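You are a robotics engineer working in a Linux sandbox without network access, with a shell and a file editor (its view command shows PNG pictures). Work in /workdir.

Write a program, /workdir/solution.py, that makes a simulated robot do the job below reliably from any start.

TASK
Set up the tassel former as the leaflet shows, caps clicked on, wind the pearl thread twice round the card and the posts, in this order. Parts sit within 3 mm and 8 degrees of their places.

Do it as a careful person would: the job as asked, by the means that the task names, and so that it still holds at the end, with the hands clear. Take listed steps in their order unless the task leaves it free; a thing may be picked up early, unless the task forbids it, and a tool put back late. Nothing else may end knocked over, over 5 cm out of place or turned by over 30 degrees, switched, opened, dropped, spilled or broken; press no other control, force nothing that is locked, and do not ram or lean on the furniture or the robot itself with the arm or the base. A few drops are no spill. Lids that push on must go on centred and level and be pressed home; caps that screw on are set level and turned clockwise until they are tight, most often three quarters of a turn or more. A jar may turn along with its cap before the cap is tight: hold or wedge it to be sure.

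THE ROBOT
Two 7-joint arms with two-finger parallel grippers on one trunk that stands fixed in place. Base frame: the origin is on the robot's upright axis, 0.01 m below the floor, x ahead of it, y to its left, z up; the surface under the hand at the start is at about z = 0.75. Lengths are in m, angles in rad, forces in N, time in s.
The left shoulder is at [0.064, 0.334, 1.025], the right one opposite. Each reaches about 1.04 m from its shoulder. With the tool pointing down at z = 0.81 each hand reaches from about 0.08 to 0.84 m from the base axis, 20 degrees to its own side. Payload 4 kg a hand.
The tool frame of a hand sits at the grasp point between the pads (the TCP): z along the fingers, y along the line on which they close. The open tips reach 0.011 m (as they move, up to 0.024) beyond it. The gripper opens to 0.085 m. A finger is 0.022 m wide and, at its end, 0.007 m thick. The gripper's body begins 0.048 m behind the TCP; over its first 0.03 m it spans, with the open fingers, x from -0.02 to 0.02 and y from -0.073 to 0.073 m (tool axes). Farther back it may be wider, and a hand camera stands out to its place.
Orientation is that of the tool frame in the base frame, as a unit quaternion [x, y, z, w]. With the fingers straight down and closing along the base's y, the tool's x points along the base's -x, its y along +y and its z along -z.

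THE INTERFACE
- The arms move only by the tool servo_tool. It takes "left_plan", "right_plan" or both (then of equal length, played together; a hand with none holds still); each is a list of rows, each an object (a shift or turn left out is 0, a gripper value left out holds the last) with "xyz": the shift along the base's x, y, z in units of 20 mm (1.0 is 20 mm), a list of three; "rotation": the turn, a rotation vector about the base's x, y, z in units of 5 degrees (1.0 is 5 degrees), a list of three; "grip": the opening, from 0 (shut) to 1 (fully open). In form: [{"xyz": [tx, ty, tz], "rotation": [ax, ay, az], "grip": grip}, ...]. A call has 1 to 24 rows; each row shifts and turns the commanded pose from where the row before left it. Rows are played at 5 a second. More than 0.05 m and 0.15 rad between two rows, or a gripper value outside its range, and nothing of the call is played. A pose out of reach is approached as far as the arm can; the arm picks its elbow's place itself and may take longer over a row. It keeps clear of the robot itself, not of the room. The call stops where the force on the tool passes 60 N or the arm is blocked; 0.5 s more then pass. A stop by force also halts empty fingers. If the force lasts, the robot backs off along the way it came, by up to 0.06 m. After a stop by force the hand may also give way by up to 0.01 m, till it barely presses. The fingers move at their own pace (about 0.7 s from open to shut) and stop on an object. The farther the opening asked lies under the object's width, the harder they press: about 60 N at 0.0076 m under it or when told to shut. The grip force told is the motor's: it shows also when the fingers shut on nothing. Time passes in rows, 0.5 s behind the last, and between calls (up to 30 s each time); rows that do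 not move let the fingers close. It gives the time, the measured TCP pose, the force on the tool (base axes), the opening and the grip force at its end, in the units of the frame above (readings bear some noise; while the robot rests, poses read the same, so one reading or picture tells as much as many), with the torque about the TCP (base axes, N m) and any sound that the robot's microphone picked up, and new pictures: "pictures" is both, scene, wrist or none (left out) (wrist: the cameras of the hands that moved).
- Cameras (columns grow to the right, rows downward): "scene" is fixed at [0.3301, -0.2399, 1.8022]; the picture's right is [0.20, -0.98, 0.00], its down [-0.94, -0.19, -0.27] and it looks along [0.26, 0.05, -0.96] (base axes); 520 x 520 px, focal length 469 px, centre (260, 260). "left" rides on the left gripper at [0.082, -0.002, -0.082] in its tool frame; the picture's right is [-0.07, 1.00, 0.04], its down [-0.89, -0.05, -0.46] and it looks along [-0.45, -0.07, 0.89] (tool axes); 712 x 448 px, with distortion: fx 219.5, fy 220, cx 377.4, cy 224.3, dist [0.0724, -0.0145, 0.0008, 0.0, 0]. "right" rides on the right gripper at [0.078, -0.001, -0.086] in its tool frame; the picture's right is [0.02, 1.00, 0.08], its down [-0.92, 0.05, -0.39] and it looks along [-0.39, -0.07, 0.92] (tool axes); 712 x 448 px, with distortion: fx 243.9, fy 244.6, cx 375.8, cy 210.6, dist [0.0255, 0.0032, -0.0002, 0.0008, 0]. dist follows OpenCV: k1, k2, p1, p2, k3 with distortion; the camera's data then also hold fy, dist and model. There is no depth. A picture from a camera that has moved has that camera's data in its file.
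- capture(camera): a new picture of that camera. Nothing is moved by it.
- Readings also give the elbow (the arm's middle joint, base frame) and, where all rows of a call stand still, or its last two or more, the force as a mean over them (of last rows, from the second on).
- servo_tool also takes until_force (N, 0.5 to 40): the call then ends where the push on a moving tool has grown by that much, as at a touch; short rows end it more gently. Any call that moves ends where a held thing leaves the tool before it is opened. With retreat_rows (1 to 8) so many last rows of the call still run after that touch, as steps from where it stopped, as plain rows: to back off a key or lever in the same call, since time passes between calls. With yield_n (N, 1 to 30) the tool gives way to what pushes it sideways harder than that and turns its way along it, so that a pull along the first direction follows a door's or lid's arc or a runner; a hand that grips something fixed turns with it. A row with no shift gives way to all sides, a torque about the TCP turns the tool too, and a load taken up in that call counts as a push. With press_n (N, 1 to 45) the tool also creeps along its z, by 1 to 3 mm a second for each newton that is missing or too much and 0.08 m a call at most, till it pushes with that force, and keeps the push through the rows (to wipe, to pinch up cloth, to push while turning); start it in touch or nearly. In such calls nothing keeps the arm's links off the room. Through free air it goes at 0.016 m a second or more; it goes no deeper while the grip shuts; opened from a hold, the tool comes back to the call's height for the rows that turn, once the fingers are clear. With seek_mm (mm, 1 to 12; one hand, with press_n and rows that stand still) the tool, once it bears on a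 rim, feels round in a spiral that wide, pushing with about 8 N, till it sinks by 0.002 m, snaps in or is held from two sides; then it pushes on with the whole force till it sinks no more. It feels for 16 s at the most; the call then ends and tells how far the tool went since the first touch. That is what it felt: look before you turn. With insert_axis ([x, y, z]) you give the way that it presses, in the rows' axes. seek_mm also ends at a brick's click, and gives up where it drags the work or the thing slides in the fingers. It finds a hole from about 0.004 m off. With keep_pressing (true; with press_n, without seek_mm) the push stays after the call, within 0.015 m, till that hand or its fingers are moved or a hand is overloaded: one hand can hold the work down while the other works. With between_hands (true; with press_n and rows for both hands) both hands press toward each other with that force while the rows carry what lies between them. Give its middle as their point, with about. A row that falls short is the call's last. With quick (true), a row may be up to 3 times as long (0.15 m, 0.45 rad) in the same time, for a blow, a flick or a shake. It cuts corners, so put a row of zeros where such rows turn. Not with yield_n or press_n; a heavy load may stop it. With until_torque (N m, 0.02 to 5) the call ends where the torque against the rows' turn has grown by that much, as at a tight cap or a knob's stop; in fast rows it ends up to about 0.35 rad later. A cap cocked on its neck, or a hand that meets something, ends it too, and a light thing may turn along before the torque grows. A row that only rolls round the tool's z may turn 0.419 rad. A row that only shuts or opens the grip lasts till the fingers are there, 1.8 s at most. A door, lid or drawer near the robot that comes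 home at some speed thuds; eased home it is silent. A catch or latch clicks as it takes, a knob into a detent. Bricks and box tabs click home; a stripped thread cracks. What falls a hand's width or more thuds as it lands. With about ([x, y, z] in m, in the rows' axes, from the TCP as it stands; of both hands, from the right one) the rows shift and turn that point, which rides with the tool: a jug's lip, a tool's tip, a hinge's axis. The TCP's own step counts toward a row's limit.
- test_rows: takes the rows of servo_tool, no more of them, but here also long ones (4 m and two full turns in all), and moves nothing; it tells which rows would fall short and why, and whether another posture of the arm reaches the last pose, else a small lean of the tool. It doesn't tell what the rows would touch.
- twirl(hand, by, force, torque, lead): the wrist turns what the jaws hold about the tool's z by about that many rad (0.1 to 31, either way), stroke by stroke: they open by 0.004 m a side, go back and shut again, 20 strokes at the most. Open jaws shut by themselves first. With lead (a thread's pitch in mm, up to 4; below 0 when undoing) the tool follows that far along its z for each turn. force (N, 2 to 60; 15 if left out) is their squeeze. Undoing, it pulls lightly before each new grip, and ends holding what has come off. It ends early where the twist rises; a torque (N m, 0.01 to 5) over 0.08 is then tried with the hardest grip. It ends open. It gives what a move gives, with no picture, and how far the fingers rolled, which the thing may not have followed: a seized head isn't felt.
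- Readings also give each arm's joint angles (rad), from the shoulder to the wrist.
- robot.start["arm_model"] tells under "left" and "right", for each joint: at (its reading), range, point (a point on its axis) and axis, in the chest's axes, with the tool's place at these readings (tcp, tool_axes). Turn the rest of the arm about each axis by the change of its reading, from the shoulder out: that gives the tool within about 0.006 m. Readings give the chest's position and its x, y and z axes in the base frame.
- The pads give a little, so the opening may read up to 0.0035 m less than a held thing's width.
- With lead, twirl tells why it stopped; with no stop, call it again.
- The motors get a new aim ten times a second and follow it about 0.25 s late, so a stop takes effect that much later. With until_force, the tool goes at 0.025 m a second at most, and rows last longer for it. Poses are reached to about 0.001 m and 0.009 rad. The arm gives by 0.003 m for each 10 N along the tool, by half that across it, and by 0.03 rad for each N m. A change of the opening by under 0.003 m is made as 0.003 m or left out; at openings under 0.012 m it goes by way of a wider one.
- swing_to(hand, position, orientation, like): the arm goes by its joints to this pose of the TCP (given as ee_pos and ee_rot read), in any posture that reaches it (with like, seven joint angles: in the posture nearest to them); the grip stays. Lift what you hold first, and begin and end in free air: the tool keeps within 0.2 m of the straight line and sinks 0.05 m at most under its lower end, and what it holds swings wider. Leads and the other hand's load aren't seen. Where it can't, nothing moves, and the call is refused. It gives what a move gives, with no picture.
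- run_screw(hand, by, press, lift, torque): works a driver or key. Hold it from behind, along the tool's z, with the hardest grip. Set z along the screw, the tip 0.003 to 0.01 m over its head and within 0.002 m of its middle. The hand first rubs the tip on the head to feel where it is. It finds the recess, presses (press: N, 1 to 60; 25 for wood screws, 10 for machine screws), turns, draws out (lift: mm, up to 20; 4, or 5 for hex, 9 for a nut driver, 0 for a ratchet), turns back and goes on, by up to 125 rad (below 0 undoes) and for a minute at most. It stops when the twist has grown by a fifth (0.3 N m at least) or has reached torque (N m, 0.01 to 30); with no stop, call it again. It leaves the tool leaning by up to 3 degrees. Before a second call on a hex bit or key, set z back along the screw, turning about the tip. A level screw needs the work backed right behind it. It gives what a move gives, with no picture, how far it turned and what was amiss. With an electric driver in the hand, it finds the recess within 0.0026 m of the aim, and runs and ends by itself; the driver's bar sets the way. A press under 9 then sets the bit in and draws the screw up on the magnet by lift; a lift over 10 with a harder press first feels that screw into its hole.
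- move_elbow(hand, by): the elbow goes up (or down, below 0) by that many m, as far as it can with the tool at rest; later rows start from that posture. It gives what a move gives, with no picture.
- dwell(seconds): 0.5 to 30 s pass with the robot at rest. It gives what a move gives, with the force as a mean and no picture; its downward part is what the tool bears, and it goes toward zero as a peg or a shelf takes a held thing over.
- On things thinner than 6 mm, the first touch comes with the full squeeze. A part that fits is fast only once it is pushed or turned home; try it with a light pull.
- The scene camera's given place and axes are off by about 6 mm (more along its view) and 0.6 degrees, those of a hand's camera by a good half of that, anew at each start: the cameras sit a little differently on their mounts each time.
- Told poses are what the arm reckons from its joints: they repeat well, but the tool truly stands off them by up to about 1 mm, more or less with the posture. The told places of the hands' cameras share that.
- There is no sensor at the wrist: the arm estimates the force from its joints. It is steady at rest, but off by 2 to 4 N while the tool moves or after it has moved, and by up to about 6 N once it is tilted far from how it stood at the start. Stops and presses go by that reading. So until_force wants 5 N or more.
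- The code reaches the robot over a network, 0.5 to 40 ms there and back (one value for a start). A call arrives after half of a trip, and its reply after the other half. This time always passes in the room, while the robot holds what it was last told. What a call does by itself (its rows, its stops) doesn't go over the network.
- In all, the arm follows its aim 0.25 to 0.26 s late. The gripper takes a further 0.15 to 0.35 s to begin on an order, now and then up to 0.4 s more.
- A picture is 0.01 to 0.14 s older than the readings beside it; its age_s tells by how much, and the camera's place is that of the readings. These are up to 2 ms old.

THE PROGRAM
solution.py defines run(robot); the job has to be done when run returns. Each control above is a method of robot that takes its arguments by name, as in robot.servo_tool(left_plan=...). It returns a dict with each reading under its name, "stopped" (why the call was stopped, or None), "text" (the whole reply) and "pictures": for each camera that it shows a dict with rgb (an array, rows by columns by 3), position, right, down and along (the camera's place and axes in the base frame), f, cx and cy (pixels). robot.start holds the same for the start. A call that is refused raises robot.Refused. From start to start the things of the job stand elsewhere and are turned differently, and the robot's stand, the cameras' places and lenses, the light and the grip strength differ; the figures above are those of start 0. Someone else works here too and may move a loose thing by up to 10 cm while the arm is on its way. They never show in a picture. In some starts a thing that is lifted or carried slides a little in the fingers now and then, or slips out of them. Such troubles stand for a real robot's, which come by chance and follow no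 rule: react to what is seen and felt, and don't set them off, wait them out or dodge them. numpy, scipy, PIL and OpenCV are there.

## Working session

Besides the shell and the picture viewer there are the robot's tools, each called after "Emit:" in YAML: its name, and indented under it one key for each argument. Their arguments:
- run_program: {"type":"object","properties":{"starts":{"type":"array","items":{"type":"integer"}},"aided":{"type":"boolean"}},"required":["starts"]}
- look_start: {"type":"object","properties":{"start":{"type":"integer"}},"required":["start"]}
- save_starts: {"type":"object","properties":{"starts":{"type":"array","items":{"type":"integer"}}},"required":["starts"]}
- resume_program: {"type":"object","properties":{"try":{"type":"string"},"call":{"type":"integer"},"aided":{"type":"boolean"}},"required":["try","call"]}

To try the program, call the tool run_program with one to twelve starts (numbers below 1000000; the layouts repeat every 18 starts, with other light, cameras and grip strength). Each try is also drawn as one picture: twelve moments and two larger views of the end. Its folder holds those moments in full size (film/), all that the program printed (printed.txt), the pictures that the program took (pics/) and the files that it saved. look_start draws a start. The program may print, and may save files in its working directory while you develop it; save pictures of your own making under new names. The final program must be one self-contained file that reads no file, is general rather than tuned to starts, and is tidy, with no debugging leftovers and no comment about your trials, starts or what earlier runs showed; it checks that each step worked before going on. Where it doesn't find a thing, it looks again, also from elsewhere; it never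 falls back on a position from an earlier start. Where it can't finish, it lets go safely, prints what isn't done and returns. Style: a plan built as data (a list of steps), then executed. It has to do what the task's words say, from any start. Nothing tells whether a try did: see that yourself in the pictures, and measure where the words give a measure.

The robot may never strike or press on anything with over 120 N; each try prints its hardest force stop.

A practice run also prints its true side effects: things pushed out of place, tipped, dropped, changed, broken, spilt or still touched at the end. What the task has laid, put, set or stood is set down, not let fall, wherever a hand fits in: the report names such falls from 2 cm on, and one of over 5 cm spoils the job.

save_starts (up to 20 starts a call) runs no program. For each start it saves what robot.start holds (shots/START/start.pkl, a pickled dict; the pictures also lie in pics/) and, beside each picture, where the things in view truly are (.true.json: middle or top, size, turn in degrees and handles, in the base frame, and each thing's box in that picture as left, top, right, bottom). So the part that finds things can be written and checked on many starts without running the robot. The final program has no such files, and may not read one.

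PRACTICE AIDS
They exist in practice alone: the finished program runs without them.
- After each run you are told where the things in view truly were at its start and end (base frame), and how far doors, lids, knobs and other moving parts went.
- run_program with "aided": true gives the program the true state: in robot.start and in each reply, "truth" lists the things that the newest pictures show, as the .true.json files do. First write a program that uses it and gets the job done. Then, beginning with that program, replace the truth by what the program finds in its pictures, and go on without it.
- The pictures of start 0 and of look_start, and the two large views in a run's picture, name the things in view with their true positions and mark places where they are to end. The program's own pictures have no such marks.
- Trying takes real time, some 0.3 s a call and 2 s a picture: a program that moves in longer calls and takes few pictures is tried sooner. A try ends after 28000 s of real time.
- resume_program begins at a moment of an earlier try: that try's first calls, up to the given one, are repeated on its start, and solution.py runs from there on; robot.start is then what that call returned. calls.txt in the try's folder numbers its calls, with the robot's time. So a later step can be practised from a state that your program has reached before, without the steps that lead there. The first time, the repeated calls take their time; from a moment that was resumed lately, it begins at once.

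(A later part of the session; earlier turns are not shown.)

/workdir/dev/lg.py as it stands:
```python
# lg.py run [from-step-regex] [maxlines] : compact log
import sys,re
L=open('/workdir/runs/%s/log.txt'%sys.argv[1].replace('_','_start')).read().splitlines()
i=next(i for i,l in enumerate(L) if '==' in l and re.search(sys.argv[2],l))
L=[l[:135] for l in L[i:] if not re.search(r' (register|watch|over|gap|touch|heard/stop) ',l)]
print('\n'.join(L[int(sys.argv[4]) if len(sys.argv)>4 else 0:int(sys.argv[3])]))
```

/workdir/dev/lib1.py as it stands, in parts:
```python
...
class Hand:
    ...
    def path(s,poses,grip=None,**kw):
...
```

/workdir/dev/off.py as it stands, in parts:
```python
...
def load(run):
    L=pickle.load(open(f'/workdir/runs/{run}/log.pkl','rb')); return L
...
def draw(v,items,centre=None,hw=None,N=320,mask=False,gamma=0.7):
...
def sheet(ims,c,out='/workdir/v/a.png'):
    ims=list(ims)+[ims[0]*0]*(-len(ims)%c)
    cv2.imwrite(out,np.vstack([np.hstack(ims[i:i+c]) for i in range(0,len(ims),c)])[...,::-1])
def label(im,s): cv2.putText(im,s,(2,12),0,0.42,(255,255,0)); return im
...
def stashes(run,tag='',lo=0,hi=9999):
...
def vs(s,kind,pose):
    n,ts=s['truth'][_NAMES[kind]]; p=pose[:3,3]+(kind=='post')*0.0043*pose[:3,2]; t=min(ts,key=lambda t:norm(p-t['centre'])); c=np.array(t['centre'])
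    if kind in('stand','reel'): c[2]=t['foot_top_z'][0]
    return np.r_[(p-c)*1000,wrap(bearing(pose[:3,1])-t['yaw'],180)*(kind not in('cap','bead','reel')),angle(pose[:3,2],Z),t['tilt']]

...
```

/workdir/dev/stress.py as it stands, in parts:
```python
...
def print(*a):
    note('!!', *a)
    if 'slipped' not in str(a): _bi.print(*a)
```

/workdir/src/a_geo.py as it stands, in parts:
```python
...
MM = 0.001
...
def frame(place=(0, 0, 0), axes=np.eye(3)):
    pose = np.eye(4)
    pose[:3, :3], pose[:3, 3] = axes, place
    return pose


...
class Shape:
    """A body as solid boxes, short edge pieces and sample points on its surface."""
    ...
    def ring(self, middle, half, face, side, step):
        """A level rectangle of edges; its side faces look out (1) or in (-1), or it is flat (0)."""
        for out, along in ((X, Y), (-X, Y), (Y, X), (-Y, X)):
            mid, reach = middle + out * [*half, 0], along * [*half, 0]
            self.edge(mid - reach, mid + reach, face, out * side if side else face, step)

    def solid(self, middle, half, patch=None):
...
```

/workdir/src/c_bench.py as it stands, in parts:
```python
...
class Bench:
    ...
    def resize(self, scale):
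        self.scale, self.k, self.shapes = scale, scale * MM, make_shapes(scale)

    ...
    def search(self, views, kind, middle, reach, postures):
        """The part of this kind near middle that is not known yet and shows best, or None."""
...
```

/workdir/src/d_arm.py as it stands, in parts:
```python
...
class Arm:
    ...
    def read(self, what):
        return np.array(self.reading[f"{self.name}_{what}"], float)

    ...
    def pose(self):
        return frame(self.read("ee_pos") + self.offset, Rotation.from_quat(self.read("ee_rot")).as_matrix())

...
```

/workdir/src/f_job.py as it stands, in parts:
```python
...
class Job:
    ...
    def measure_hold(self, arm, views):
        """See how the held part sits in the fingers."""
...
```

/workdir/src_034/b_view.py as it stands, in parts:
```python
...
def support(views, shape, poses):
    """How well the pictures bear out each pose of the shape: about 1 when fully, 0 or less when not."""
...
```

```bash
cd /workdir/dev && python3 lg.py 040_214 "post" 70 | cut -c1-200 | head -75; echo; python3 lg.py 040_210 "left post" 22 | cut -c1-200 | head -24
```

```text
#37 == right post in its socket
#41 inspect post [0.89] <-0.1 -0.3 -0.2 y0 t0/0>
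#41  plan True right 0.11 [0.27 30.0 0.26] 29.9 30.8 0
#50  held [0.34 0.03 0.03] [-0.30 -0.30 0.06] <-0.0 -0.0 -0.4 y0 t0/0> [0.40 0.63]
#52 TEST: fingers opened on purpose post [-6.4 -27.6 142.2]
#54  lower [0 0] 6 left 27.6 entry 18.7 [0.09 0.11] [-1.80 1.20 2.4]
#58  held [-3.6 -0.46 5.0] [0.06 -0.44 -0.11] <0.5 1.0 20.3 y-0 t0/0> [0.06 0.61]
#61  held [0.01 0.62 2.4] [0.35 0.32 0.17] <0.3 -0.3 17.6 y0 t0/0> [0.29 0.62]
#64  held [0.11 0.33 0.29] [0.33 -0.05 0.21] <1.0 -0.8 18.0 y0 t0/0> [0.27 0.62]
#66  lower [0 0] 6 left 19.2 entry 18.7 [-0.19 -0.30] [-2.4 1.10 1.50]
#69  lower [0 1.10] 6 left 19.2 entry 18.7 [-0.37 0.11] [-1.80 -0.20 0.60]
#72  lower [0 -1.10] 6 left 19.2 entry 18.7 [0.10 -0.50] [-1.70 1.20 1.30]
#75  lower [1.30 0] 6 left 19.6 entry 18.7 [0.52 0.11] [-2.6 1.30 2.8]
#78  lower [-1.30 0] 6 left 19.3 entry 18.7 [0.11 0.10] [-1.50 -0.10 1.50]
#82  held [-0.35 -0.09 -0.42] [0.01 -0.48 0.16] <1.1 -1.0 18.7 y-0 t0/1> [0.25 0.62]
#84  lower [0 0] 6 left 19.5 entry 18.7 [0.08 -0.02] [-1.40 0.00 0.60]
#87  lower [0 1.10] 6 left 19.7 entry 18.7 [0.39 0.68] [-1.20 -1.30 1.80]
#90  lower [0 -1.10] 6 left 19.6 entry 18.7 [0.57 -0.52] [-2.9 2.5 1.30]
#93  lower [1.30 0] 6 left 19.9 entry 18.7 [-0.41 0.28] [-1.50 0.10 1.30]
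#96  lower [-1.30 0] 6 left 19.7 entry 18.7 [-0.62 0.68] [-1.50 0.50 1.70]
#99  lower [1.10 1.30] 6 left 19.8 entry 18.7 [0.98 -0.33] [-1.90 -0.40 1.80]
#102  lower [-1.10 -1.30] 6 left 19.5 entry 18.7 [-0.02 -0.11] [-1.30 0.40 1.40]
#105  lower [1.10 -1.30] 6 left 19.5 entry 18.7 [0.29 -0.14] [-0.80 1.40 3.3]
#108  lower [-1.10 1.30] 6 left 19.6 entry 18.7 [-0.32 0.70] [-1.20 -0.50 1.90]
#111  lower [0 2.3] 6 left 19.7 entry 18.7 [-0.10 -0.41] [-1.20 1.30 1.80]
#114  lower [0 -2.3] 6 left 19.6 entry 18.7 [0.17 -0.03] [-1.70 1.30 2.4]
#117  lower [0 3.5] 6 left 21.2 entry 18.7 [-0.40 -0.51] [-3.0 -2.4 1.70]
#120  lower [0 -3.5] 6 left 20.3 entry 18.7 [0.06 0.67] [-2.8 2.6 3.3]
#123  lower [2.5 0] 6 left 20.6 entry 18.7 [0.29 0.08] [-1.90 -1.10 2.1]
#126  lower [-2.5 0] 6 left 20.4 entry 18.7 [0.17 -0.62] [-1.10 2.5 3.3]
#128 !! right post in its socket: the post does not go into its place
#137 !! right post in its socket: the stand is not where it was
#142  SEATED post <-9.6 12.3 -14.1 y3 t3/18> [0.02 -1.05 0.78] [-0.00]
#148 hunt post [0.26 0.17 0.13 0.23 0.12 0.08] None
#164 hunt post [0.31 0.29 0.11 0.15 0.10 0.07] <164.7 151.9 -38.0 y8 t5/18>
#168 inspect post [0.83] <0.4 0.4 -0.2 y1 t0/0>
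#168  plan True right 0.06 [9.8 30.0 0.07] 29.8 30.8 0
#177  held [-0.49 0.36 -0.84] [0.10 -0.45 0.02] <-0.5 -0.6 0.9 y0 t1/0> [0.27 0.55]
#180  held [0.78 -0.24 0.99] [-0.10 -0.06 -0.32] <0.6 0.5 -0.3 y0 t1/1> [0.39 0.54]
#183  held [-0.64 0.17 0.03] [-0.11 0.80 0.04] <-0.0 -0.6 -1.3 y0 t0/0> [0.44 0.57]
#185  lower [0 0] 6 left 26.3 entry 18.7 [1.56 -0.21] [-0.90 0.50 1.00]
#189  held [-0.20 -0.14 -0.09] [-0.12 0.53 -0.00] <-0.5 -0.1 -10.0 y-0 t0/1> [0.35 0.51]
#191  lower [0 0] 6 left 26.5 entry 18.7 [0.81 -0.17] [-2.1 0.10 2.3]
#194  lower [0 1.10] 6 left 26.4 entry 18.7 [0.18 0.24] [-1.90 0.20 1.90]
#197  lower [0 -1.10] 6 left 25.7 entry 18.7 [0.64 -2.2] [-3.1 -0.20 1.20]
#200  lower [1.30 0] 6 left 26.5 entry 18.7 [0.61 0.25] [-2.1 -0.50 1.30]
#203  lower [-1.30 0] 6 left 26.2 entry 18.7 [-0.39 0.02] [-1.70 -0.40 2.9]
#207  held [0.18 -0.07 -1.30] [-0.13 -0.70 -0.31] <-0.3 -0.3 -8.8 y-0 t1/2> [0.34 0.50]
#209  lower [0 0] 6 left 27.3 entry 18.7 [0.32 -0.23] [-2.4 0.10 3.4]
#212  lower [0 1.10] 6 left 27.5 entry 18.7 [-0.81 1.18] [-0.90 1.10 0.90]
#215  lower [0 -1.10] 6 left 26.3 entry 18.7 [0.64 -2.9] [-0.60 0.20 4.0]
#218  lower [1.30 0] 6 left 27.4 entry 18.7 [0.92 0.29] [-1.90 -0.50 2.5]
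#221  lower [-1.30 0] 6 left 27.3 entry 18.7 [0.51 -0.54] [-0.70 0.00 1.70]
#224  lower [1.10 1.30] 6 left 27.3 entry 18.7 [0.70 0.30] [-2.4 1.60 2.3]
#227  lower [-1.10 -1.30] 6 left 27.1 entry 18.7 [0.03 0.64] [-2.1 0.60 2.8]
#230  lower [1.10 -1.30] 6 left 26.7 entry 18.7 [0.63 0.20] [-1.40 -1.00 5.0]
#233  lower [-1.10 1.30] 6 left 27.0 entry 18.7 [-0.20 0.45] [-1.80 1.20 1.50]
#236  lower [0 2.3] 6 left 27.2 entry 18.7 [0.47 0.28] [-2.3 1.80 3.1]
#239  lower [0 -2.3] 6 left 21.2 entry 18.7 [1.17 -7.1] [-2.6 0.10 1.70]
#242  lower [0 3.5] 6 left 26.9 entry 18.7 [-0.55 0.68] [-0.60 -1.00 2.0]
#245  lower [0 -3.5] 6 left 10.4 entry 18.7 [0.29 -1.03] [-2.3 -3.5 2.9]
#246  lower [0 -3.5] 10 left 10.0 entry 18.7 [-0.71 1.77] [-2.1 -1.50 3.0]
#247  lower [0 -3.5] 15 left 9.6 entry 18.7 [1.29 0.77] [-2.1 0.80 0.80]
#250  lower [2.5 0] 6 left 9.6 entry 18.7 [-0.28 -0.69] [-1.20 -0.50 2.1]
#251  lower [2.5 0] 10 left 9.2 entry 18.7 [1.02 -1.09] [-2.1 -2.8 2.9]
#252  lower [2.5 0] 15 left 8.1 entry 18.7 [2.6 0.31] [-1.40 -0.60 0.80]
#255  lower [-2.5 0] 6 left -2.9 entry 18.7 [-0.89 0.64] [-5.4 1.60 2.9]
#264 !! right post in its socket: the stand is not where it was
#270  SEATED post <6.2 -46.8 29.6 y78 t0/90> [1.40 -0.44 1.53] [-0.35]
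#274 inspect post [0.10] <175.0 68.7 3.9 y-35 t2/90>

#59 == left post in its socket
#64 inspect post [0.91] <0.2 0.8 -0.1 y0 t0/0>
#64  plan True right 0.24 [-5.8 30.0 -0.03] 30.0 31.7 0
#71 TEST: fingers opened on purpose post [90.4 -76.8 143.2]
#72 !! left post in its socket: the post slipped out of the fingers
#77  SEATED post <2.6 57.2 -1.1 y-1 t0/0> [-2.5 -1.27 -0.25] [-0.46]
#83 hunt post [0.25 0.18 0.11 0.10 0.09 0.05] None
#98 hunt post [0.32 0.17 0.23 0.25 0.16 0.08] <0.8 -6.4 -20.4 y-9 t94/73>
#102 inspect post [0.27 0.12] <1.2 -5.9 -18.5 y-9 t95/73>
#102  search [0.16 0.04 -0.06 -0.07 -0.07] None
#102 !! left post in its socket: the post is not where it was
#107  SEATED post <5.4 58.3 18.3 y0 t1/0> [0.01 -0.39 19.1] [-0.38]
#113 hunt post [0.34 0.14 0.12 0.08 0.06 0.02] <-20.4 -2.6 -11.2 y-0 t78/73>
#117 inspect post [0.15 0.05] <-16.2 5.7 -18.1 y13 t95/73>
#117  search [-0.02 0.04 -0.08 0.08 0.02] None
#117 !! left post in its socket: the post is not where it was
#123  SEATED post <3.7 58.9 -1.7 y-1 t1/0> [-1.31 0.39 -0.90] [-0.47]
#129 hunt post [0.33 0.11 0.11 0.11 0.05 0.03] <-17.0 -2.0 -11.3 y-1 t77/73>
#133 inspect post [0.19 0.03] <-22.1 2.1 -14.9 y11 t92/73>
#133  search [0.26 0.14 0.23 0.17 0.00] None
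#133 !! left post in its socket: the post is not where it was
#139  SEATED post <3.0 57.2 -2.1 y0 t2/0> [-2.0 -1.51 -1.24] [-0.49]
```

View /workdir/runs/040_start214/film.png

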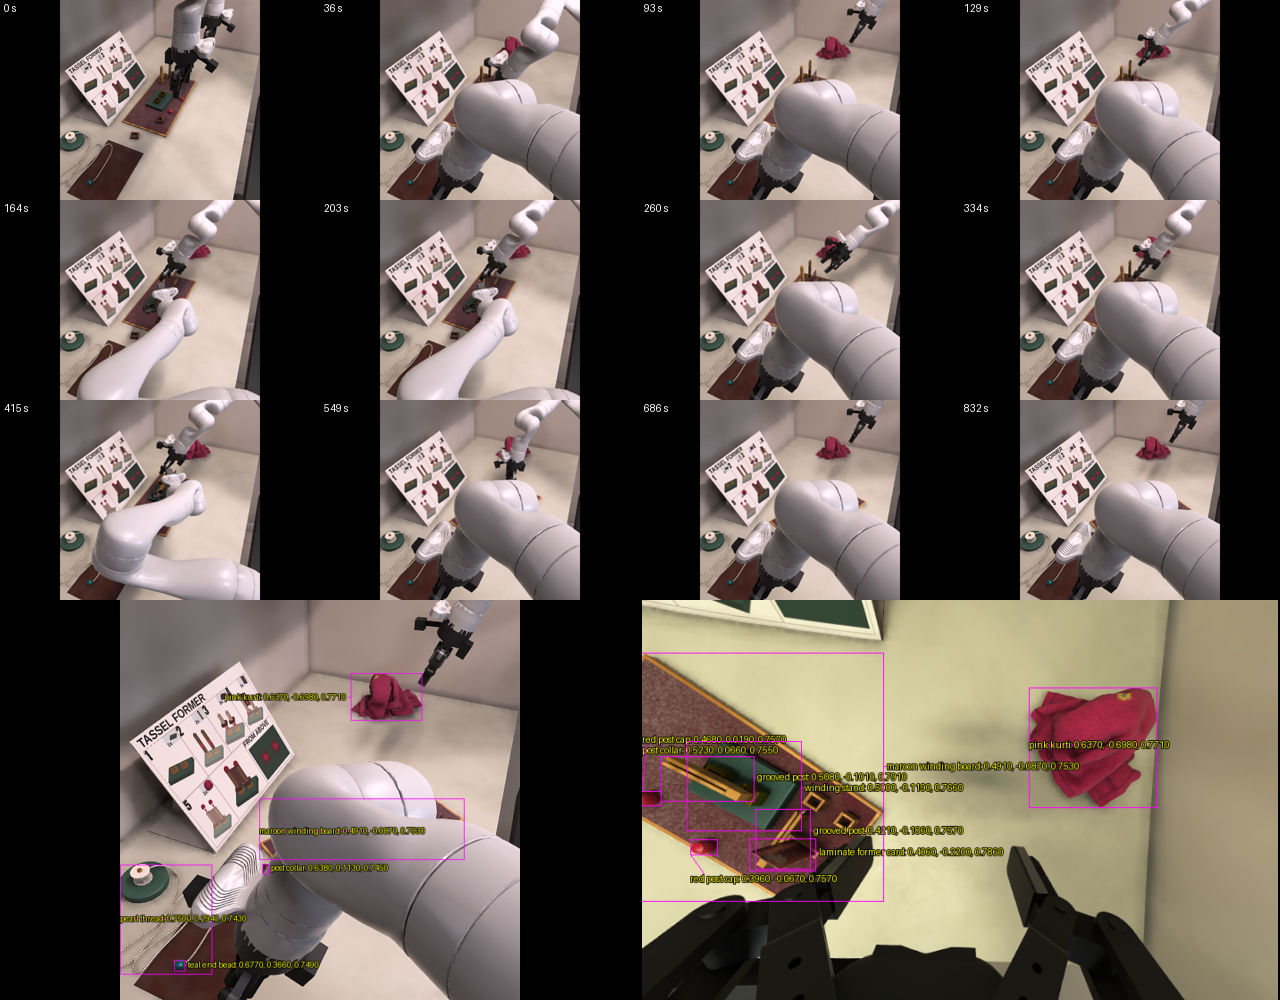

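```bash
cd /workdir/dev && cat lg.py | head -30; python3 - <<'EOF'
import glob,re,os,subprocess
rows=[]
for d in sorted(glob.glob('/workdir/runs/0[1-4]*_start*')):
    r=os.path.basename(d).replace('_start','_')
    f=[x for x in glob.glob(d+'/*.txt') if 'log' in x]
    if not f: continue
    L=open(f[0]).read().split('\n'); step=''; test=False
    for l in L:
        if '==' in l: step=l.split('==')[1][:14]; test=False
        if 'TEST' in l: test=True
        if ' plan ' in l: test=False
        m=re.search(r'held \[(.*?)\] \[(.*?)\] <(.*?)>',l)
        if m and not test:
            try:
                a=[float(x) for x in m[1].split()]; b=[float(x) for x in m[2].split()]; c=[float(x) for x in m[3].split()[:3]]
            except: continue
            if max(map(abs,a))>3.5 or max(map(abs,c))>3.5: rows.append((r,step,l[:110]))
print(len(rows))
seen=set()
for r in rows:
    if (r[0],r[1]) in seen or 'card' in r[1]: continue
    seen.add((r[0],r[1])); print(*r)
EOF
```

```text
# lg.py run [from-step-regex] [maxlines] : compact log
import sys,re
L=open('/workdir/runs/%s/log.txt'%sys.argv[1].replace('_','_start')).read().splitlines()
i=next(i for i,l in enumerate(L) if '==' in l and re.search(sys.argv[2],l))
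L=[l[:135] for l in L[i:] if not re.search(r' (register|watch|over|gap|touch|heard/stop) ',l)]
print('\n'.join(L[int(sys.argv[4]) if len(sys.argv)>4 else 0:int(sys.argv[3])]))
83
010_1  right post in #46  held [-3.7 -0.05 6.8] [-0.35 2.2 -0.11] <-0.3 0.2 -7.6 y-0 t2/0> [0.43 0.62]
010_1  left post in  #118  held [-3.8 0.32 7.4] [-0.79 1.61 -0.02] <-0.2 -0.1 -8.2 y-0 t2/0> [0.46 0.72]
010_7  right post in #69  held [-7.4 0.15 0.90] [0.33 -13.3 0.15] <-0.8 3.3 13.8 y-0 t13/14> [0.32 0.49]
010_7  collar on the #223  held [-1.92 0.08 6.0] [0.07 -3.4 0.09] <1.3 0.5 -1.3 y1 t4/1> [0.84 0.44]
012_6  collar on the #128  held [4.9 0.51 1.53] [0.15 5.5 -0.06] <-0.3 -4.0 -46.8 y-0 t5/11> [0.45 -0.08]
013_11  collar on the #102  held [-3.0 0.35 3.6] [0.22 -6.5 0.06] <-0.0 0.1 -0.4 y1 t7/9> [0.80 0.34]
013_12  collar on the #139  held [3.2 0.08 -4.3] [-0.14 -3.1 0.06] <-0.3 0.2 -0.1 y0 t3/2> [0.85 0.22]
013_13  left post in  #72  held [-3.0 0.50 4.1] [0.50 0.30 0.17] <-0.7 -2.2 9.5 y-0 t1/2> [0.33 0.76]
013_17  left post in  #617  held [-2.9 -0.00 3.7] [-0.07 1.00 -0.36] <-0.6 -0.0 -4.0 y-0 t2/1> [0.48 0.70]
015_100  left post in  #73  held [-0.03 0.02 0.94] [0.19 -0.18 0.15] <0.5 -1.0 15.3 y0 t1/1> [0.37 0.77]
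015_101  left post in  #72  held [-2.7 0.31 7.7] [0.18 -0.25 -0.07] <0.6 -0.2 8.3 y1 t0/1> [0.42 0.63]
015_102  right post in #49  held [-1.72 -0.07 5.2] [-0.38 -0.21 -0.43] <0.3 1.7 10.2 y0 t1/1> [0.44 0.49]
015_102  left post in  #82  held [-5.4 0.18 10.4] [0.22 -0.13 -0.10] <-0.4 1.1 4.3 y0 t0/0> [0.33 0.73]
015_102  cap clicked o #205  held [-0.23 -0.05 0.33] [0.02 -1.17 0.08] <-0.4 0.8 -3.6 y0 t1/1> [0.76 0.20]
015_103  left post in  #71  held [-0.27 -0.39 1.82] [-0.40 -0.89 0.05] <1.1 -0.8 15.2 y-1 t1/1> [0.31 0.68]
015_104  left post in  #74  held [-2.1 0.32 3.1] [-0.36 -0.79 -0.24] <-0.3 0.4 12.2 y1 t1/1> [0.17 0.72]
015_27  right post in #50  held [-0.47 0.07 1.90] [0.08 -1.25 -0.17] <1.3 -0.1 14.2 y1 t1/0> [0.37 0.59]
015_36  left post in  #74  held [1.74 0.07 10.0] [-0.41 11.3 -0.11] <-3.2 0.3 12.2 y-0 t11/11> [0.22 0.67]
019_123  collar on the #126  held [-3.6 0.02 5.3] [0.02 -3.0 -0.14] <-0.6 -0.1 -1.9 y-0 t3/4> [0.75 0.25]
019_129  left post in  #74  held [-5.9 -0.16 8.4] [-0.13 -2.3 -0.31] <0.4 1.0 5.3 y0 t2/2> [0.45 0.73]
021_139  right post in #49  held [2.3 0.62 -5.0] [0.05 -8.7 -0.22] <-2.7 11.4 32.3 y2 t9/14> [0.26 0.54]
021_139  collar on the #170  held [-3.4 0.34 4.1] [-0.01 -2.7 -0.01] <0.3 -0.6 -0.9 y1 t2/2> [0.83 0.36]
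021_140  right post in #50  held [0.48 -0.39 0.37] [0.03 -0.08 0.42] <1.0 3.9 -0.0 y-0 t0/0> [0.34 0.72]
021_141  cap clicked o #193  held [-1.27 -0.15 2.1] [0.03 -0.55 -0.02] <-0.1 0.4 -3.8 y0 t0/1> [0.39 0.15]
022_23  right post in #51  held [-0.92 0.47 10.2] [-0.03 1.54 0.17] <0.5 -1.2 6.5 y-1 t1/2> [0.38 0.57]
025_24  right post in #50  held [-4.5 -0.19 7.9] [-0.00 0.19 0.07] <-1.1 -0.8 0.7 y-1 t1/1> [0.45 0.70]
026_24  left post in  #73  held [-5.5 0.25 9.2] [0.30 -0.31 -0.24] <-0.5 -0.8 5.5 y1 t0/1> [0.45 0.75]
030_28  right post in #50  held [-1.68 -0.34 3.3] [0.15 0.18 -0.47] <0.0 -0.3 9.5 y-0 t0/1> [0.43 0.71]
036_3004  left post in  #118  held [6.1 -0.28 9.1] [0.07 0.12 -0.05] <1.7 0.9 -1.7 y-0 t0/0> [0.80 0.62]
039_201  collar on the #326  held [-2.1 -0.19 3.9] [-0.07 -3.1 0.03] <0.5 -0.6 -0.5 y0 t3/3> [0.75 0.44]
039_206  left post in  #292  held [0.58 -0.15 -0.82] [-0.73 2.2 0.31] <0.0 -0.2 -15.5 y-1 t2/1> [0.36 0.37]
039_207  collar on the #208  held [3.8 0.15 -5.6] [-0.18 0.60 0.02] <-0.1 -0.6 -0.6 y-0 t0/6> [0.79 0.16]
040_209  right post in #73  held [0.95 -0.23 -2.7] [-0.09 1.85 -0.17] <-1.4 0.1 -13.6 y0 t2/1> [0.29 0.31]
040_214  right post in #189  held [-0.20 -0.14 -0.09] [-0.12 0.53 -0.00] <-0.5 -0.1 -10.0 y-0 t0/1> [0.35 0.51]
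040_215  collar on the #227  held [-0.37 0.30 -0.13] [0.05 0.41 0.08] <141.0 151.7 141.6 y-36 t1/0 old> [0.81 0.42]
```

```bash
cd /workdir/dev && for x in "030_28 right" "026_24 left" "022_23 right" "021_139 right" "015_103 left" "040_209 right"; do set -- $x; echo "-- $1"; python3 lg.py $1 "$2 post in" 16 | cut -c1-130 | sed '1d;/==/,$d'; done
```

```text
-- 030_28
#41 inspect post [0.93] <0.5 -0.1 0.0 y-0 t0/0>
#41  plan True right 0.20 [-5.4 30.0 0.11] 30.0 31.6 0
#50  held [-1.68 -0.34 3.3] [0.15 0.18 -0.47] <0.0 -0.3 9.5 y-0 t0/1> [0.43 0.71]
#53  held [-5.1 0.06 8.4] [-0.23 0.80 -0.14] <0.3 -0.2 -1.1 y-0 t1/1> [0.46 0.76]
#56  held [0.01 0.03 -0.43] [-0.02 -0.18 0.03] <0.2 0.8 -0.1 y-0 t0/0> [0.45 0.79]
#58  lower [0 0] 6 left 0.40 entry 19.6 [0.38 -0.23] [-1.70 0.40 -0.20]
#66  SEATED post <0.2 -0.3 -0.3 y1 t0/0> [0.30 0.19 0.56] [0.84]
-- 026_24
#63 inspect post [1.00] <-1.0 -1.3 0.0 y-1 t0/0>
#63  plan True right 0.23 [-1.94 30.0 -0.02] 30.2 31.2 0
#73  held [-5.5 0.25 9.2] [0.30 -0.31 -0.24] <-0.5 -0.8 5.5 y1 t0/1> [0.45 0.75]
#76  held [-1.61 -0.26 2.9] [0.20 0.22 0.45] <-1.0 -0.3 1.8 y0 t1/1> [0.39 0.85]
#78  lower [0 0] 6 left 1.90 entry 19.1 [0.00 0.65] [1.40 0.20 0.70]
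#85  SEATED post <-0.7 -1.5 0.0 y-0 t0/0> [0.02 -0.58 0.62] [0.85]
-- 022_23
#41 inspect post [0.82] <-0.7 -0.3 -1.0 y-0 t0/0>
#41  plan True right 0.04 [11.8 30.0 0.12] 30.0 31.7 0
#51  held [-0.92 0.47 10.2] [-0.03 1.54 0.17] <0.5 -1.2 6.5 y-1 t1/2> [0.38 0.57]
#54  held [-0.34 -0.22 0.69] [-0.14 0.10 0.09] <0.9 -1.0 5.5 y-0 t0/1> [0.36 0.66]
#56  lower [0 0] 6 left 7.1 entry 19.7 [0.62 -0.26] [-1.40 -0.20 -0.10]
#57  lower [0 0] 10 left 7.0 entry 19.7 [0.22 -0.16] [-1.10 0.00 -0.80]
#58  lower [0 0] 15 left 5.9 entry 19.7 [0.42 0.04] [-3.0 -1.20 12.1]
#62  held [-1.48 0.14 1.81] [-0.10 0.63 -0.11] <-0.2 -1.2 2.5 y0 t1/1> [0.38 0.67]
#65  held [0.17 -0.54 1.45] [-0.14 0.05 -0.01] <0.6 0.2 0.6 y-0 t0/0> [0.43 0.72]
#67  lower [0 0] 6 left 5.0 entry 19.7 [0.17 0.46] [-1.90 -1.90 -0.90]
#68  lower [0 0] 10 left 4.8 entry 19.7 [0.07 -0.24] [-1.00 -1.30 -1.30]
#69  lower [0 0] 15 left 4.6 entry 19.7 [0.17 0.06] [-1.70 -2.7 11.0]
#72  lower [0 1.10] 6 left 4.5 entry 19.7 [0.55 0.11] [-2.4 -2.3 -0.90]
#81  SEATED post <-0.4 -0.8 -1.4 y1 t0/0> [-0.03 0.13 0.21] [0.80]
-- 021_139
#40 inspect post [1.04] <0.2 -0.3 -1.0 y0 t0/0>
#40  plan True right 0.09 [3.0 30.0 0.01] 30.0 31.6 0
#49  held [2.3 0.62 -5.0] [0.05 -8.7 -0.22] <-2.7 11.4 32.3 y2 t9/14> [0.26 0.54]
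#50 !! right post in its socket: the post slipped out of the fingers
#56  SEATED post <-101.8 5.7 67.2 y-73 t2/90> [-0.74 1.49 -0.05] [-0.37]
#60 inspect post [0.98] <0.6 -0.1 -0.4 y-0 t0/0>
#60  plan True right 0.02 [1.92 30.0 0.14] 30.0 31.6 0
#69  held [-0.33 -0.02 0.46] [-0.01 0.04 0.36] <0.9 -0.2 -0.8 y0 t0/0> [0.36 0.66]
#71  lower [0 0] 6 left 0.03 entry 19.5 [0.38 0.12] [-2.0 0.30 6.3]
#78  SEATED post <0.0 0.3 -0.9 y0 t0/0> [0.28 0.08 -0.25] [0.89]
-- 015_103
#62 inspect post [0.91] <0.5 -1.3 -0.2 y-0 t0/0>
#62  plan True right 0.16 [1.65 30.0 0.06] 29.9 31.6 0
#71  held [-0.27 -0.39 1.82] [-0.40 -0.89 0.05] <1.1 -0.8 15.2 y-1 t1/1> [0.31 0.68]
#73  lower [0 0] 6 left 33.2 entry 19.5 [-0.14 0.43] [1.00 0.00 -2.5]
#77  held [-6.9 0.27 10.4] [-0.16 1.39 0.26] <0.5 -0.8 1.3 y-1 t1/1> [0.36 0.76]
#80  held [-0.46 0.26 1.12] [0.05 -0.28 -0.07] <0.4 -0.5 -0.4 y-1 t0/0> [0.37 0.79]
#82  lower [0 0] 6 left 0.26 entry 19.5 [-0.10 0.11] [-0.40 -0.70 3.0]
#89  SEATED post <1.2 -0.9 0.4 y-1 t0/0> [0.42 0.01 0.43] [0.95]
-- 040_209
#40 inspect post [1.03] <-1.0 0.2 -0.2 y0 t0/0>
#40  plan True right 0.00 [5.3 30.0 0.08] 30.1 31.0 0
#47 TEST: fingers opened on purpose post [-6.0 -27.8 153.8]
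#48 !! right post in its socket: the post slipped out of the fingers
#53  SEATED post <-31.2 9.4 -2.6 y1 t2/0> [-1.23 -2.7 -1.04] [-0.10]
#59 hunt post [0.51 0.35 0.01 -0.06 -0.08 -0.08] <-0.9 -0.3 -15.6 y1 t1/0>
#63 inspect post [0.63] <-0.5 -0.3 -17.2 y0 t0/0>
#63  plan True right -0.08 [11.1 30.0 -0.16] 29.9 31.0 0
#73  held [0.95 -0.23 -2.7] [-0.09 1.85 -0.17] <-1.4 0.1 -13.6 y0 t2/1> [0.29 0.31]
#76  held [4.4 -0.20 -7.1] [0.17 -1.55 0.30] <-1.2 0.6 -5.3 y-1 t1/2> [0.39 0.40]
#79  held [1.92 0.29 -2.9] [-0.00 -0.34 0.10] <-0.5 0.0 -2.1 y-1 t1/1> [0.40 0.42]
#82  held [0.86 0.14 -1.17] [-0.07 -0.05 -0.12] <-0.7 -0.0 -0.8 y-1 t0/0> [0.39 0.43]
#84  lower [0 0] 6 left 0.43 entry 18.9 [-0.12 0.17] [0.70 1.30 2.0]
#91  SEATED post <0.3 0.4 -2.3 y-1 t1/0> [0.43 0.07 -0.80] [0.78]
```

```bash
cd /workdir/src && sed -n 150,297p b_view.py
```

```text
def unhidden(shape, eyes, points):
    """Which of a shape's points its own boxes leave in sight, for each place of the eye."""
    free = np.ones((len(eyes), len(points)), bool)
    for local, half in shape.boxes if len(shape.boxes) > 1 else ():
        free &= ray_length((eyes - local[:3, 3])[:, None], points - eyes[:, None], half - 0.0002) > 1
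    return free


def outline(view, shape, poses):
    """The shape's edge pieces in the picture, for a stack of poses in the camera's frame.

    Gives their ends in pixels, their normals, and their lengths as seen (0 where hidden).
    """
    eyes, middles = inv(poses)[:, :3, 3], shape.ends.mean(1)
    facing = (np.einsum("nsk,sfk->nsf", eyes[:, None] - middles, shape.faces) > 0).sum(-1)
    points = carry(poses, shape.ends.reshape(-1, 3)).reshape(len(poses), -1, 2, 3)
    pixels, seen = view.sight(points)
    seen = seen.all(-1) & np.where(shape.smooth, facing == 1, facing > 0) & unhidden(shape, eyes, middles)
    along = pixels[:, :, 1] - pixels[:, :, 0]
    length = norm(along, axis=-1) * seen * np.where(facing == 1, 1, 0.5)
    return pixels, unit(along)[..., ::-1] * [1, -1], length


def find_edges(view, shape, pose, reach):
    """Match the shape's edge pieces to the colour edges within some pixels of them."""
    pixels, normals, length = (part[0] for part in outline(view, shape, pose[None]))
    use = length > 0.8
    pixels, normals, length = pixels[use], normals[use], length[use]
    offsets = span(reach + 1.5, 0.5)
    along = pixels[:, :1] + np.linspace(0.12, 0.88, 7)[:, None] * (pixels[:, 1:] - pixels[:, :1])
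    profile = sample(view.rgb, along[:, None] + offsets[:, None, None] * normals[:, None, None]).mean(2)
    change, level = profile[:, 2:] - profile[:, :-2], profile[:, 1:-1]
    slope = norm(change / level.mean(1, keepdims=True) @ TONE * CONTRAST, axis=-1)
    strength = norm(change / level @ TONE * CONTRAST, axis=-1)[:, 1:-1]
    before, at, after = slope[:, :-2], slope[:, 1:-1], slope[:, 2:]
    peak = (at > before) & (at >= after)
    where = offsets[2:-2] + 0.25 * (after - before) / np.maximum(2 * at - before - after, 1e-6) * peak
    merit = peak * strength / (strength + 0.25) * np.exp(-0.5 * (where / (0.8 * reach)) ** 2)
    best = np.arange(len(merit)), merit.argmax(1)
    weight = peak[best] * strength[best] ** 2 / (strength[best] ** 2 + 0.1 ** 2) * np.minimum(length / 8, 1)
    points = shape.ends.mean(1)[use]
    target = (view.camera.project(carry(pose, points))[0] * normals).sum(1) + where[best]
    return points, normals, target, weight * shape.trust


def settle(layout, doubt, reaches=(4, 3, 2, 1.5)):
    """Adjust unknowns until the models' edges lie on those in the pictures.

    layout(unknowns) lists (view, shape, pose in the camera's frame); doubt is how far
    each unknown may be expected to lie from 0.
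    """
    doubt = np.array(doubt, float)
    x = np.zeros(len(doubt))
    for reach in reaches:
        matches = [find_edges(*sighting, reach) for sighting in layout(x * doubt)]
        trust = np.concatenate([match[3] for match in matches])

        def misses(trial):
            return np.concatenate([
                (view.camera.project(carry(pose, points))[0] * normals).sum(1) - target
                for (view, _, pose), (points, normals, target, _) in zip(layout(trial * doubt), matches)])

        miss = misses(x)
        slopes = np.stack([(misses(x + 0.01 * e) - miss) / 0.01 for e in np.eye(len(x))], 1)
        step = np.zeros(len(x))
        for _ in range(6):
            weight = trust / (1 + ((miss + slopes @ step) / (0.35 * reach)) ** 2) / 0.5 ** 2
            step = -np.linalg.solve(slopes.T * weight @ slopes + np.eye(len(x)), slopes.T * weight @ miss + x)
        x += step
    return x * doubt


def support(views, shape, poses):
    """How well the pictures bear out each pose of the shape: about 1 when fully, 0 or less when not."""
    total, weights = np.zeros(len(poses)), np.full(len(poses), 0.2)
    for view in views:
        local = inv(view.pose) @ poses
        if not view.camera.project(carry(local, shape.skin[::9]))[1].any():
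            continue
        eyes = inv(local)[:, :3, 3]
        area = np.maximum(np.einsum("nsk,sk->ns", unit(eyes[:, None] - shape.skin), shape.area), 0)
        area *= unhidden(shape, eyes, shape.skin + 0.0005 * unit(shape.area))
        pixels, seen = view.sight(carry(local, shape.skin))
        share = area * seen / (area.sum(1, keepdims=True) + 1e-9)
        shown = share.sum(1)
        evidence = 0.25 * (share * sample(view.match, pixels)).sum(1)
        pixels, normals, length = outline(view, shape, local)
        use = length > 0
        along = pixels[use][:, :1] + np.array([[0.2], [0.5], [0.8]]) * np.diff(pixels[use], axis=1)
        across = normals[use][:, None]
        step = norm((sample(view.tone, along + across) - sample(view.tone, along - across)).mean(1) * CONTRAST, axis=1)
        border = (sample(view.match, along + 2 * across) - sample(view.match, along - 2 * across)).mean(1)
        merit = np.zeros(length.shape)
        x, y = normals[use].T
        aligned = (sample(view.grain, along).mean(1) * np.c_[x * x - y * y, 2 * x * y]).sum(1)
        merit[use] = 0.5 * step / (step + 0.3) + 0.15 * np.abs(border) + 0.8 * aligned - 0.44
        evidence += shown * (merit * length).sum(1) / (length.sum(1) + 1)
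        for points, face in shape.hollows:
            pixels, seen = view.sight(carry(local, points))
            bright = sample(view.tone, pixels)[..., 0]
            facing = np.clip(unit(eyes - points[0]) @ face / 0.2 - 1, 0, 1) * seen.all(1)
            darkness = np.clip(bright[:, 1:].min(1) - bright[:, 0] - 0.1, -0.15, 0.3)
            evidence += facing * darkness / np.sqrt(len(shape.hollows))
        sharpness = min(1.0, view.camera.focal[0] * MM / norm(eyes, axis=1).mean() / 1.5)
        worth = sharpness * np.sqrt(np.minimum(4 * area.sum(1) / norm(shape.area, axis=1).sum(), 1))
        total += worth * evidence
        weights += worth * np.sqrt(shown)
    return total / weights.mean()


def climb(views, shape, poses, doubt, axes=np.eye(3), unlikely=0):
    """Search round the best of the poses, ever more narrowly, for what the pictures bear out best."""
    chance = np.random.default_rng(0)
    steps, unlikely = np.zeros((len(poses), 6)), np.zeros(len(poses)) + unlikely
    for width, keep in ((1, 10), (0.7, 8), (0.4, 5), (0.2, 3), (0, 1)):
        merit = support(views, shape, nudged(poses, steps, axes)) - 0.003 * ((steps / doubt) ** 2).sum(1)
        best = np.argsort(unlikely - merit)[:keep]
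        parents = np.resize(best, 150)
        poses, steps, unlikely = poses[parents], steps[parents], unlikely[parents]
        steps[len(best):] += chance.normal(size=(150 - len(best), 6)) * doubt * width
    return nudged(poses[0], steps[0], axes)


def refine(views, shape, pose, doubt, axes=np.eye(3), reaches=(3, 2, 1.5)):
    def layout(steps):
        return [(view, shape, inv(view.pose) @ nudged(pose, steps, axes)) for view in views]
    return nudged(pose, settle(layout, doubt, reaches), axes)


def find_rectangle(view, middle, reach, half, yaws, scales, cell):
    """The level rectangle near middle that best covers the colour looked for: (merit, pose, scale)."""
    ticks, best = span(reach + max(half), cell), (-np.inf, None, None)
    plane = lattice(ticks, ticks, [0])
    for yaw in yaws:
        base = frame(middle) @ turn(Z, yaw)
        match, seen = view.read(view.match, carry(base, plane))
        plan = (match * seen).reshape(len(ticks), -1)
        for scale in scales:
            size = 2 * np.round(np.array(half) * scale / cell - 0.5).astype(int) + 1
            inner = ndimage.uniform_filter(plan, size) * size.prod()
            band = ndimage.uniform_filter(plan, size + 8) * (size + 8).prod() - inner
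            merit = (inner / size.prod() - band / ((size + 8).prod() - size.prod())).ravel() / 2
            merit[np.abs(plane).max(1) > reach] = -1
            if merit.max() > best[0]:
                best = merit.max(), base @ frame(plane[merit.argmax()]), scale
    return best
```

```bash
cd /workdir/dev && cat > t97.py <<'EOF'
from off import *
out=[]
for run in sys.argv[2:]:
  try: S=list(stashes(run,'held post'))
  except Exception as e: print(run,'skip',repr(e)[:60]); continue
  last=-99
  for s,job,V,part in stashes(run,'held post'):
    if s['n']-last<10: last=s['n']; continue
    last=s['n']
    b=job.bench; b.resize(b.scale); part.shape=b.shapes['post']; arm=[a for a in job.arms if a.part is part][0]
    prior=arm.pose@arm.hold
    try: job.measure_hold(arm,V)
    except Trouble: continue
    e=vs(s,'post',part.pose)[2]; e0=vs(s,'post',prior)[2]
    d=np.arange(-30,30.1,1.); P=np.array([part.pose@frame((x-e)*MM*Z) for x in d])
    foot=Shape(b.scale,'wood'); foot.solid((0,0,-50),(7,9,6),6); foot.ring(-56*Z,(7,9),-Z,1,5)
    ends=Shape(b.scale,'wood'); ends.solid((0,0,0),(7,9,56),6); ends.ring(-56*Z,(7,9),-Z,1,5); ends.ring(56*Z,(7,9),Z,1,5)
    R=np.array([[support(W,sh,P) for W in (V,V[:1],V[1:])] for sh in (part.shape,foot,ends)])
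    out.append((run,s['n'],e0,e,R))
    print(run,s['n'],'prior %.1f now %.1f'%(e0,e),d[R.argmax(-1)].astype(int).tolist(),flush=True)
pickle.dump(out,open(sys.argv[1],'wb'))
EOF
ls -d ../runs/0[1-4]*/stash.pkl | sed 's/.*runs.//;s/_start/_/;s/.stash.pkl//' | tr '\n' ' '
(timeout 570 python3 t97.py /tmp/h1.pkl 015_100 015_101 015_102 015_103 015_104 015_27 015_36 019_129 021_139 022_23 025_24 026_24 030_28 021_130 021_131 021_132 021_133 021_134 021_135 021_136 021_137 021_138 021_140 021_141 > /tmp/o1.txt 2>&1 &  timeout 570 python3 t97.py /tmp/h2.pkl 039_20{0,1,2,3,4,5,6,7} 040_208 040_209 040_21{0,1,2,3,4,5} 019_12{0,1,2,3,4,5,6,7,8} > /tmp/o2.txt 2>&1; wait); cat /tmp/o1.txt | head -40
```

```text
010_0 010_1 010_3 010_4 010_6 010_7 011_2 011_8 012_0 012_1 012_14 012_3 012_4 012_5 012_6 012_7 013_10 013_11 013_12 013_13 013_15 013_16 013_17 013_18 013_3 013_4 013_5 013_9 014_23 014_25 014_27 014_32 014_33 014_35 014_36 014_41 014_43 014_54 015_100 015_101 015_102 015_103 015_104 015_27 015_36 015_41 016_100 016_101 016_104 016_105 016_106 016_107 016_109 016_110 016_111 016_112 016_27 016_36 017_19 017_20 017_21 017_22 017_24 017_26 017_28 017_30 017_31 018_113 018_114 018_115 018_116 018_117 018_118 018_119 018_120 018_2 018_29 018_34 018_50 019_121 019_122 019_123 019_124 019_125 019_126 019_127 019_128 019_129 019_130 019_131 019_50 021_1007 021_1008 021_132 021_133 021_134 021_135 021_136 021_137 021_138 021_139 021_140 021_141 022_18 022_23 022_27 022_29 022_31 022_35 023_18 023_23 023_26 023_27 023_30 023_35 025_18 025_19 025_20 025_22 025_23 025_24 025_25 025_26 025_28 025_29 026_19 026_23 026_24 026_26 027_23 027_24 028_19 028_20 028_21 028_22 029_20 029_22 029_24 029_25 029_27 029_28 030_20 030_22 030_24 030_25 030_27 030_28 031_20 031_22 031_24 031_27 031_28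 032_22 032_23 032_24 032_25 032_27 033_21 033_23 033_27 033_29 035_3004 035_3006 036_3004 037_3006 038_0 039_200 039_201 039_202 039_203 039_204 039_205 039_206 039_207 040_208 040_209 040_210 040_211 040_212 040_213 040_214 040_215 015_100 50 prior -0.7 now -0.1 [[2, 5, -30], [-20, 7, -20], [1, 3, -20]]
015_100 73 prior 16.2 now 15.0 [[-1, 2, -9], [-3, -5, -2], [-2, 2, -3]]
015_101 50 prior -0.6 now -0.3 [[2, 2, 2], [0, -15, 0], [0, 5, -29]]
015_101 72 prior 16.3 now 8.2 [[4, 8, -6], [-2, -4, -2], [-1, 3, -3]]
015_102 49 prior 15.6 now 10.2 [[1, 8, -7], [-2, -7, -2], [-2, 2, -6]]
015_102 82 prior 16.0 now 4.3 [[-6, 7, -10], [0, -6, 0], [-2, -2, 0]]
015_103 49 prior -0.4 now -0.6 [[-2, -2, 0], [0, -6, 0], [-1, -1, -21]]
015_103 71 prior 16.9 now 15.2 [[-2, 5, -7], [-1, -6, -1], [-2, -1, -2]]
015_104 50 prior -0.9 now -0.5 [[-2, -2, -24], [1, 9, 0], [1, 3, -22]]
015_104 74 prior 15.9 now 10.3 [[1, 1, -7], [0, -5, 1], [1, 1, -11]]
015_27 50 prior 16.1 now 14.2 [[0, 1, 0], [-1, -6, -1], [0, 1, -1]]
015_27 87 prior 5.9 now 5.6 [[-1, 5, -19], [0, -2, 0], [0, 4, 0]]
015_27 184 prior 17.2 now 15.2 [[0, 10, -9], [0, 19, 0], [0, 7, -1]]
015_27 217 prior 12.5 now 9.3 [[-10, 10, -10], [1, 3, 1], [2, 4, 1]]
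015_36 50 prior 0.1 now 0.0 [[0, 0, -29], [1, -8, 1], [1, 1, -20]]
015_36 74 prior 20.1 now 12.2 [[-1, 0, 1], [-4, -4, -4], [-1, -3, 1]]
019_129 50 prior -0.7 now -0.5 [[-1, -1, -30], [0, -22, 0], [0, -1, -30]]
019_129 74 prior 15.5 now 5.3 [[0, 6, -7], [2, -3, 2], [2, 0, 2]]
021_139 49 prior 26.9 now 32.3 [[30, 30, 29], [30, -30, 30], [29, 7, 29]]
021_139 69 prior -0.3 now -0.8 [[1, 4, 0], [0, -2, 0], [-1, -1, -28]]
021_139 143 prior -0.1 now -1.4 [[-1, -1, -5], [-1, -2, 0], [-1, -1, 0]]
022_23 51 prior 15.8 now 6.5 [[1, 4, -7], [-2, -18, -1], [0, 1, -1]]
025_24 50 prior 9.8 now 0.7 [[0, 1, 0], [1, 2, 1], [0, -3, -11]]
025_24 76 prior 1.4 now 1.1 [[2, 2, 1], [2, 3, 2], [2, 2, -18]]
026_24 50 prior -0.7 now -0.6 [[-2, -2, -1], [0, -2, 0], [0, 0, -22]]
026_24 73 prior 16.2 now 5.5 [[1, 5, -6], [1, -5, 1], [1, 1, 1]]
030_28 50 prior 13.2 now 9.5 [[0, 0, -10], [0, -6, 0], [1, 3, -11]]
030_28 79 prior -0.4 now 1.3 [[1, 5, 1], [2, 6, 2], [2, 4, -21]]
021_130 skip FileNotFoundError(2, 'No such file or directory')
021_131 skip FileNotFoundError(2, 'No such file or directory')
021_132 50 prior -0.6 now -0.4 [[-1, -1, -1], [0, 2, 0], [0, 0, -20]]
021_132 72 prior 0.2 now 0.4 [[0, 1, -1], [1, -22, 1], [1, 0, -21]]
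021_133 51 prior -0.6 now -0.7 [[-1, 1, -1], [0, -21, 0], [0, 1, 0]]
021_133 76 prior 0.7 now 0.1 [[0, 0, -1], [1, -20, 1], [1, -1, -19]]
021_134 50 prior -0.7 now -0.6 [[-1, -1, -30], [0, 1, 0], [0, -2, 0]]
021_134 79 prior -0.2 now 0.4 [[0, -2, 1], [1, -2, 1], [0, -1, -19]]
021_135 50 prior 0.7 now 0.5 [[2, 2, -1], [1, 0, 1], [1, 2, -28]]
021_135 75 prior 0.7 now 1.1 [[2, 2, 2], [3, -21, 2], [2, 2, -20]]
021_136 50 prior 0.5 now 0.0 [[5, 7, -30], [-19, -20, -19], [-19, -2, -27]]
021_136 73 prior -0.0 now 0.0 [[2, 5, -1], [1, -22, 1], [1, -1, -21]]
```

```bash
cd /workdir/dev && cat > t98.py <<'EOF'
import pickle,numpy as np
D=pickle.load(open('/tmp/h1.pkl','rb'))+pickle.load(open('/tmp/h2.pkl','rb')); d=np.arange(-30,30.1,1.)
D=[x for x in D if abs(x[2])<25]
print(len(D),sum(abs(x[2])>4 for x in D),'now bad',sum(abs(x[3])>4 for x in D))
for name,f in dict(full=lambda R:R[0,0],foot=lambda R:R[1,0],ends=lambda R:R[2,0],ff=lambda R:R[0,0]+R[1,0]/2,fe=lambda R:R[0,0]+R[2,0],fe2=lambda R:R[0,0]+R[2,0]/2,ff4=lambda R:R[0,0]+R[1,0]/4).items():
  for pen in (0,0.02,0.05):
    E=[]
    for run,n,e0,e,R in D:
        rel=d-e0; m=f(R)-pen*np.tanh(np.abs(rel)/6)-9*((rel<-24)|(rel>18)); E.append(d[m.argmax()])
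    E=np.array(E); s=np.array([abs(x[2])>4 for x in D])
    print(name,pen,'nominal bad',E[~s][np.abs(E[~s])>3].astype(int),'slid bad',E[s][np.abs(E[s])>3].astype(int))
EOF
python3 t98.py
```

```text
97 23 now bad 22
full 0 nominal bad [5 4] slid bad [  4  -6 -10  -6 -12  -5  -9]
full 0.02 nominal bad [4] slid bad [  4  -6 -10  -6 -16 -12  -5  -9]
full 0.05 nominal bad [] slid bad [  4  -6   5  10  10   5  -6 -16   7 -12  -5 -10]
foot 0 nominal bad [-20 -19 -21 -21 -22 -22 -21 -22 -18 -20 -22 -21 -20 -19 -20 -20] slid bad [-4]
foot 0.02 nominal bad [-19 -21 -21 -22 -18 -20 -22 -21 -20 -20] slid bad [-4]
foot 0.05 nominal bad [-19 -21 -18 -20 -21 -20] slid bad [-4]
ends 0 nominal bad [-19 -21] slid bad [-6]
ends 0.02 nominal bad [-19] slid bad [-6]
ends 0.05 nominal bad [] slid bad [-6]
ff 0 nominal bad [4] slid bad [-4 -4 -4]
ff 0.02 nominal bad [] slid bad [ -4  -4 -10]
ff 0.05 nominal bad [] slid bad [ -4  -4 -10]
fe 0 nominal bad [] slid bad [-6]
fe 0.02 nominal bad [] slid bad [-6 -4]
fe 0.05 nominal bad [] slid bad [ -6 -10]
fe2 0 nominal bad [] slid bad [-6 -9]
fe2 0.02 nominal bad [] slid bad [-6 -9]
fe2 0.05 nominal bad [] slid bad [ -6 -10]
ff4 0 nominal bad [4] slid bad [-4 -4 -9]
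ff4 0.02 nominal bad [4] slid bad [ -4 -12  -9]
ff4 0.05 nominal bad [] slid bad [  4  -4 -12 -10]
```

```bash
cd /workdir/dev && cat > t93.py <<'EOF'
from off import *
ims=[]
run,tag,lo,hi=sys.argv[1],sys.argv[2],int(sys.argv[3]),int(sys.argv[4])
for s,job,V,part in stashes(run,tag,lo,hi):
    for v in V: ims.append(label(draw(v,[(part.shape,part.pose)] if part else []),str(v.n)))
sheet(ims[:int(sys.argv[5]) if len(sys.argv)>5 else 6],2)
EOF
python3 t93.py 040_210 post 80 103 4
```

```text
(no output)
```

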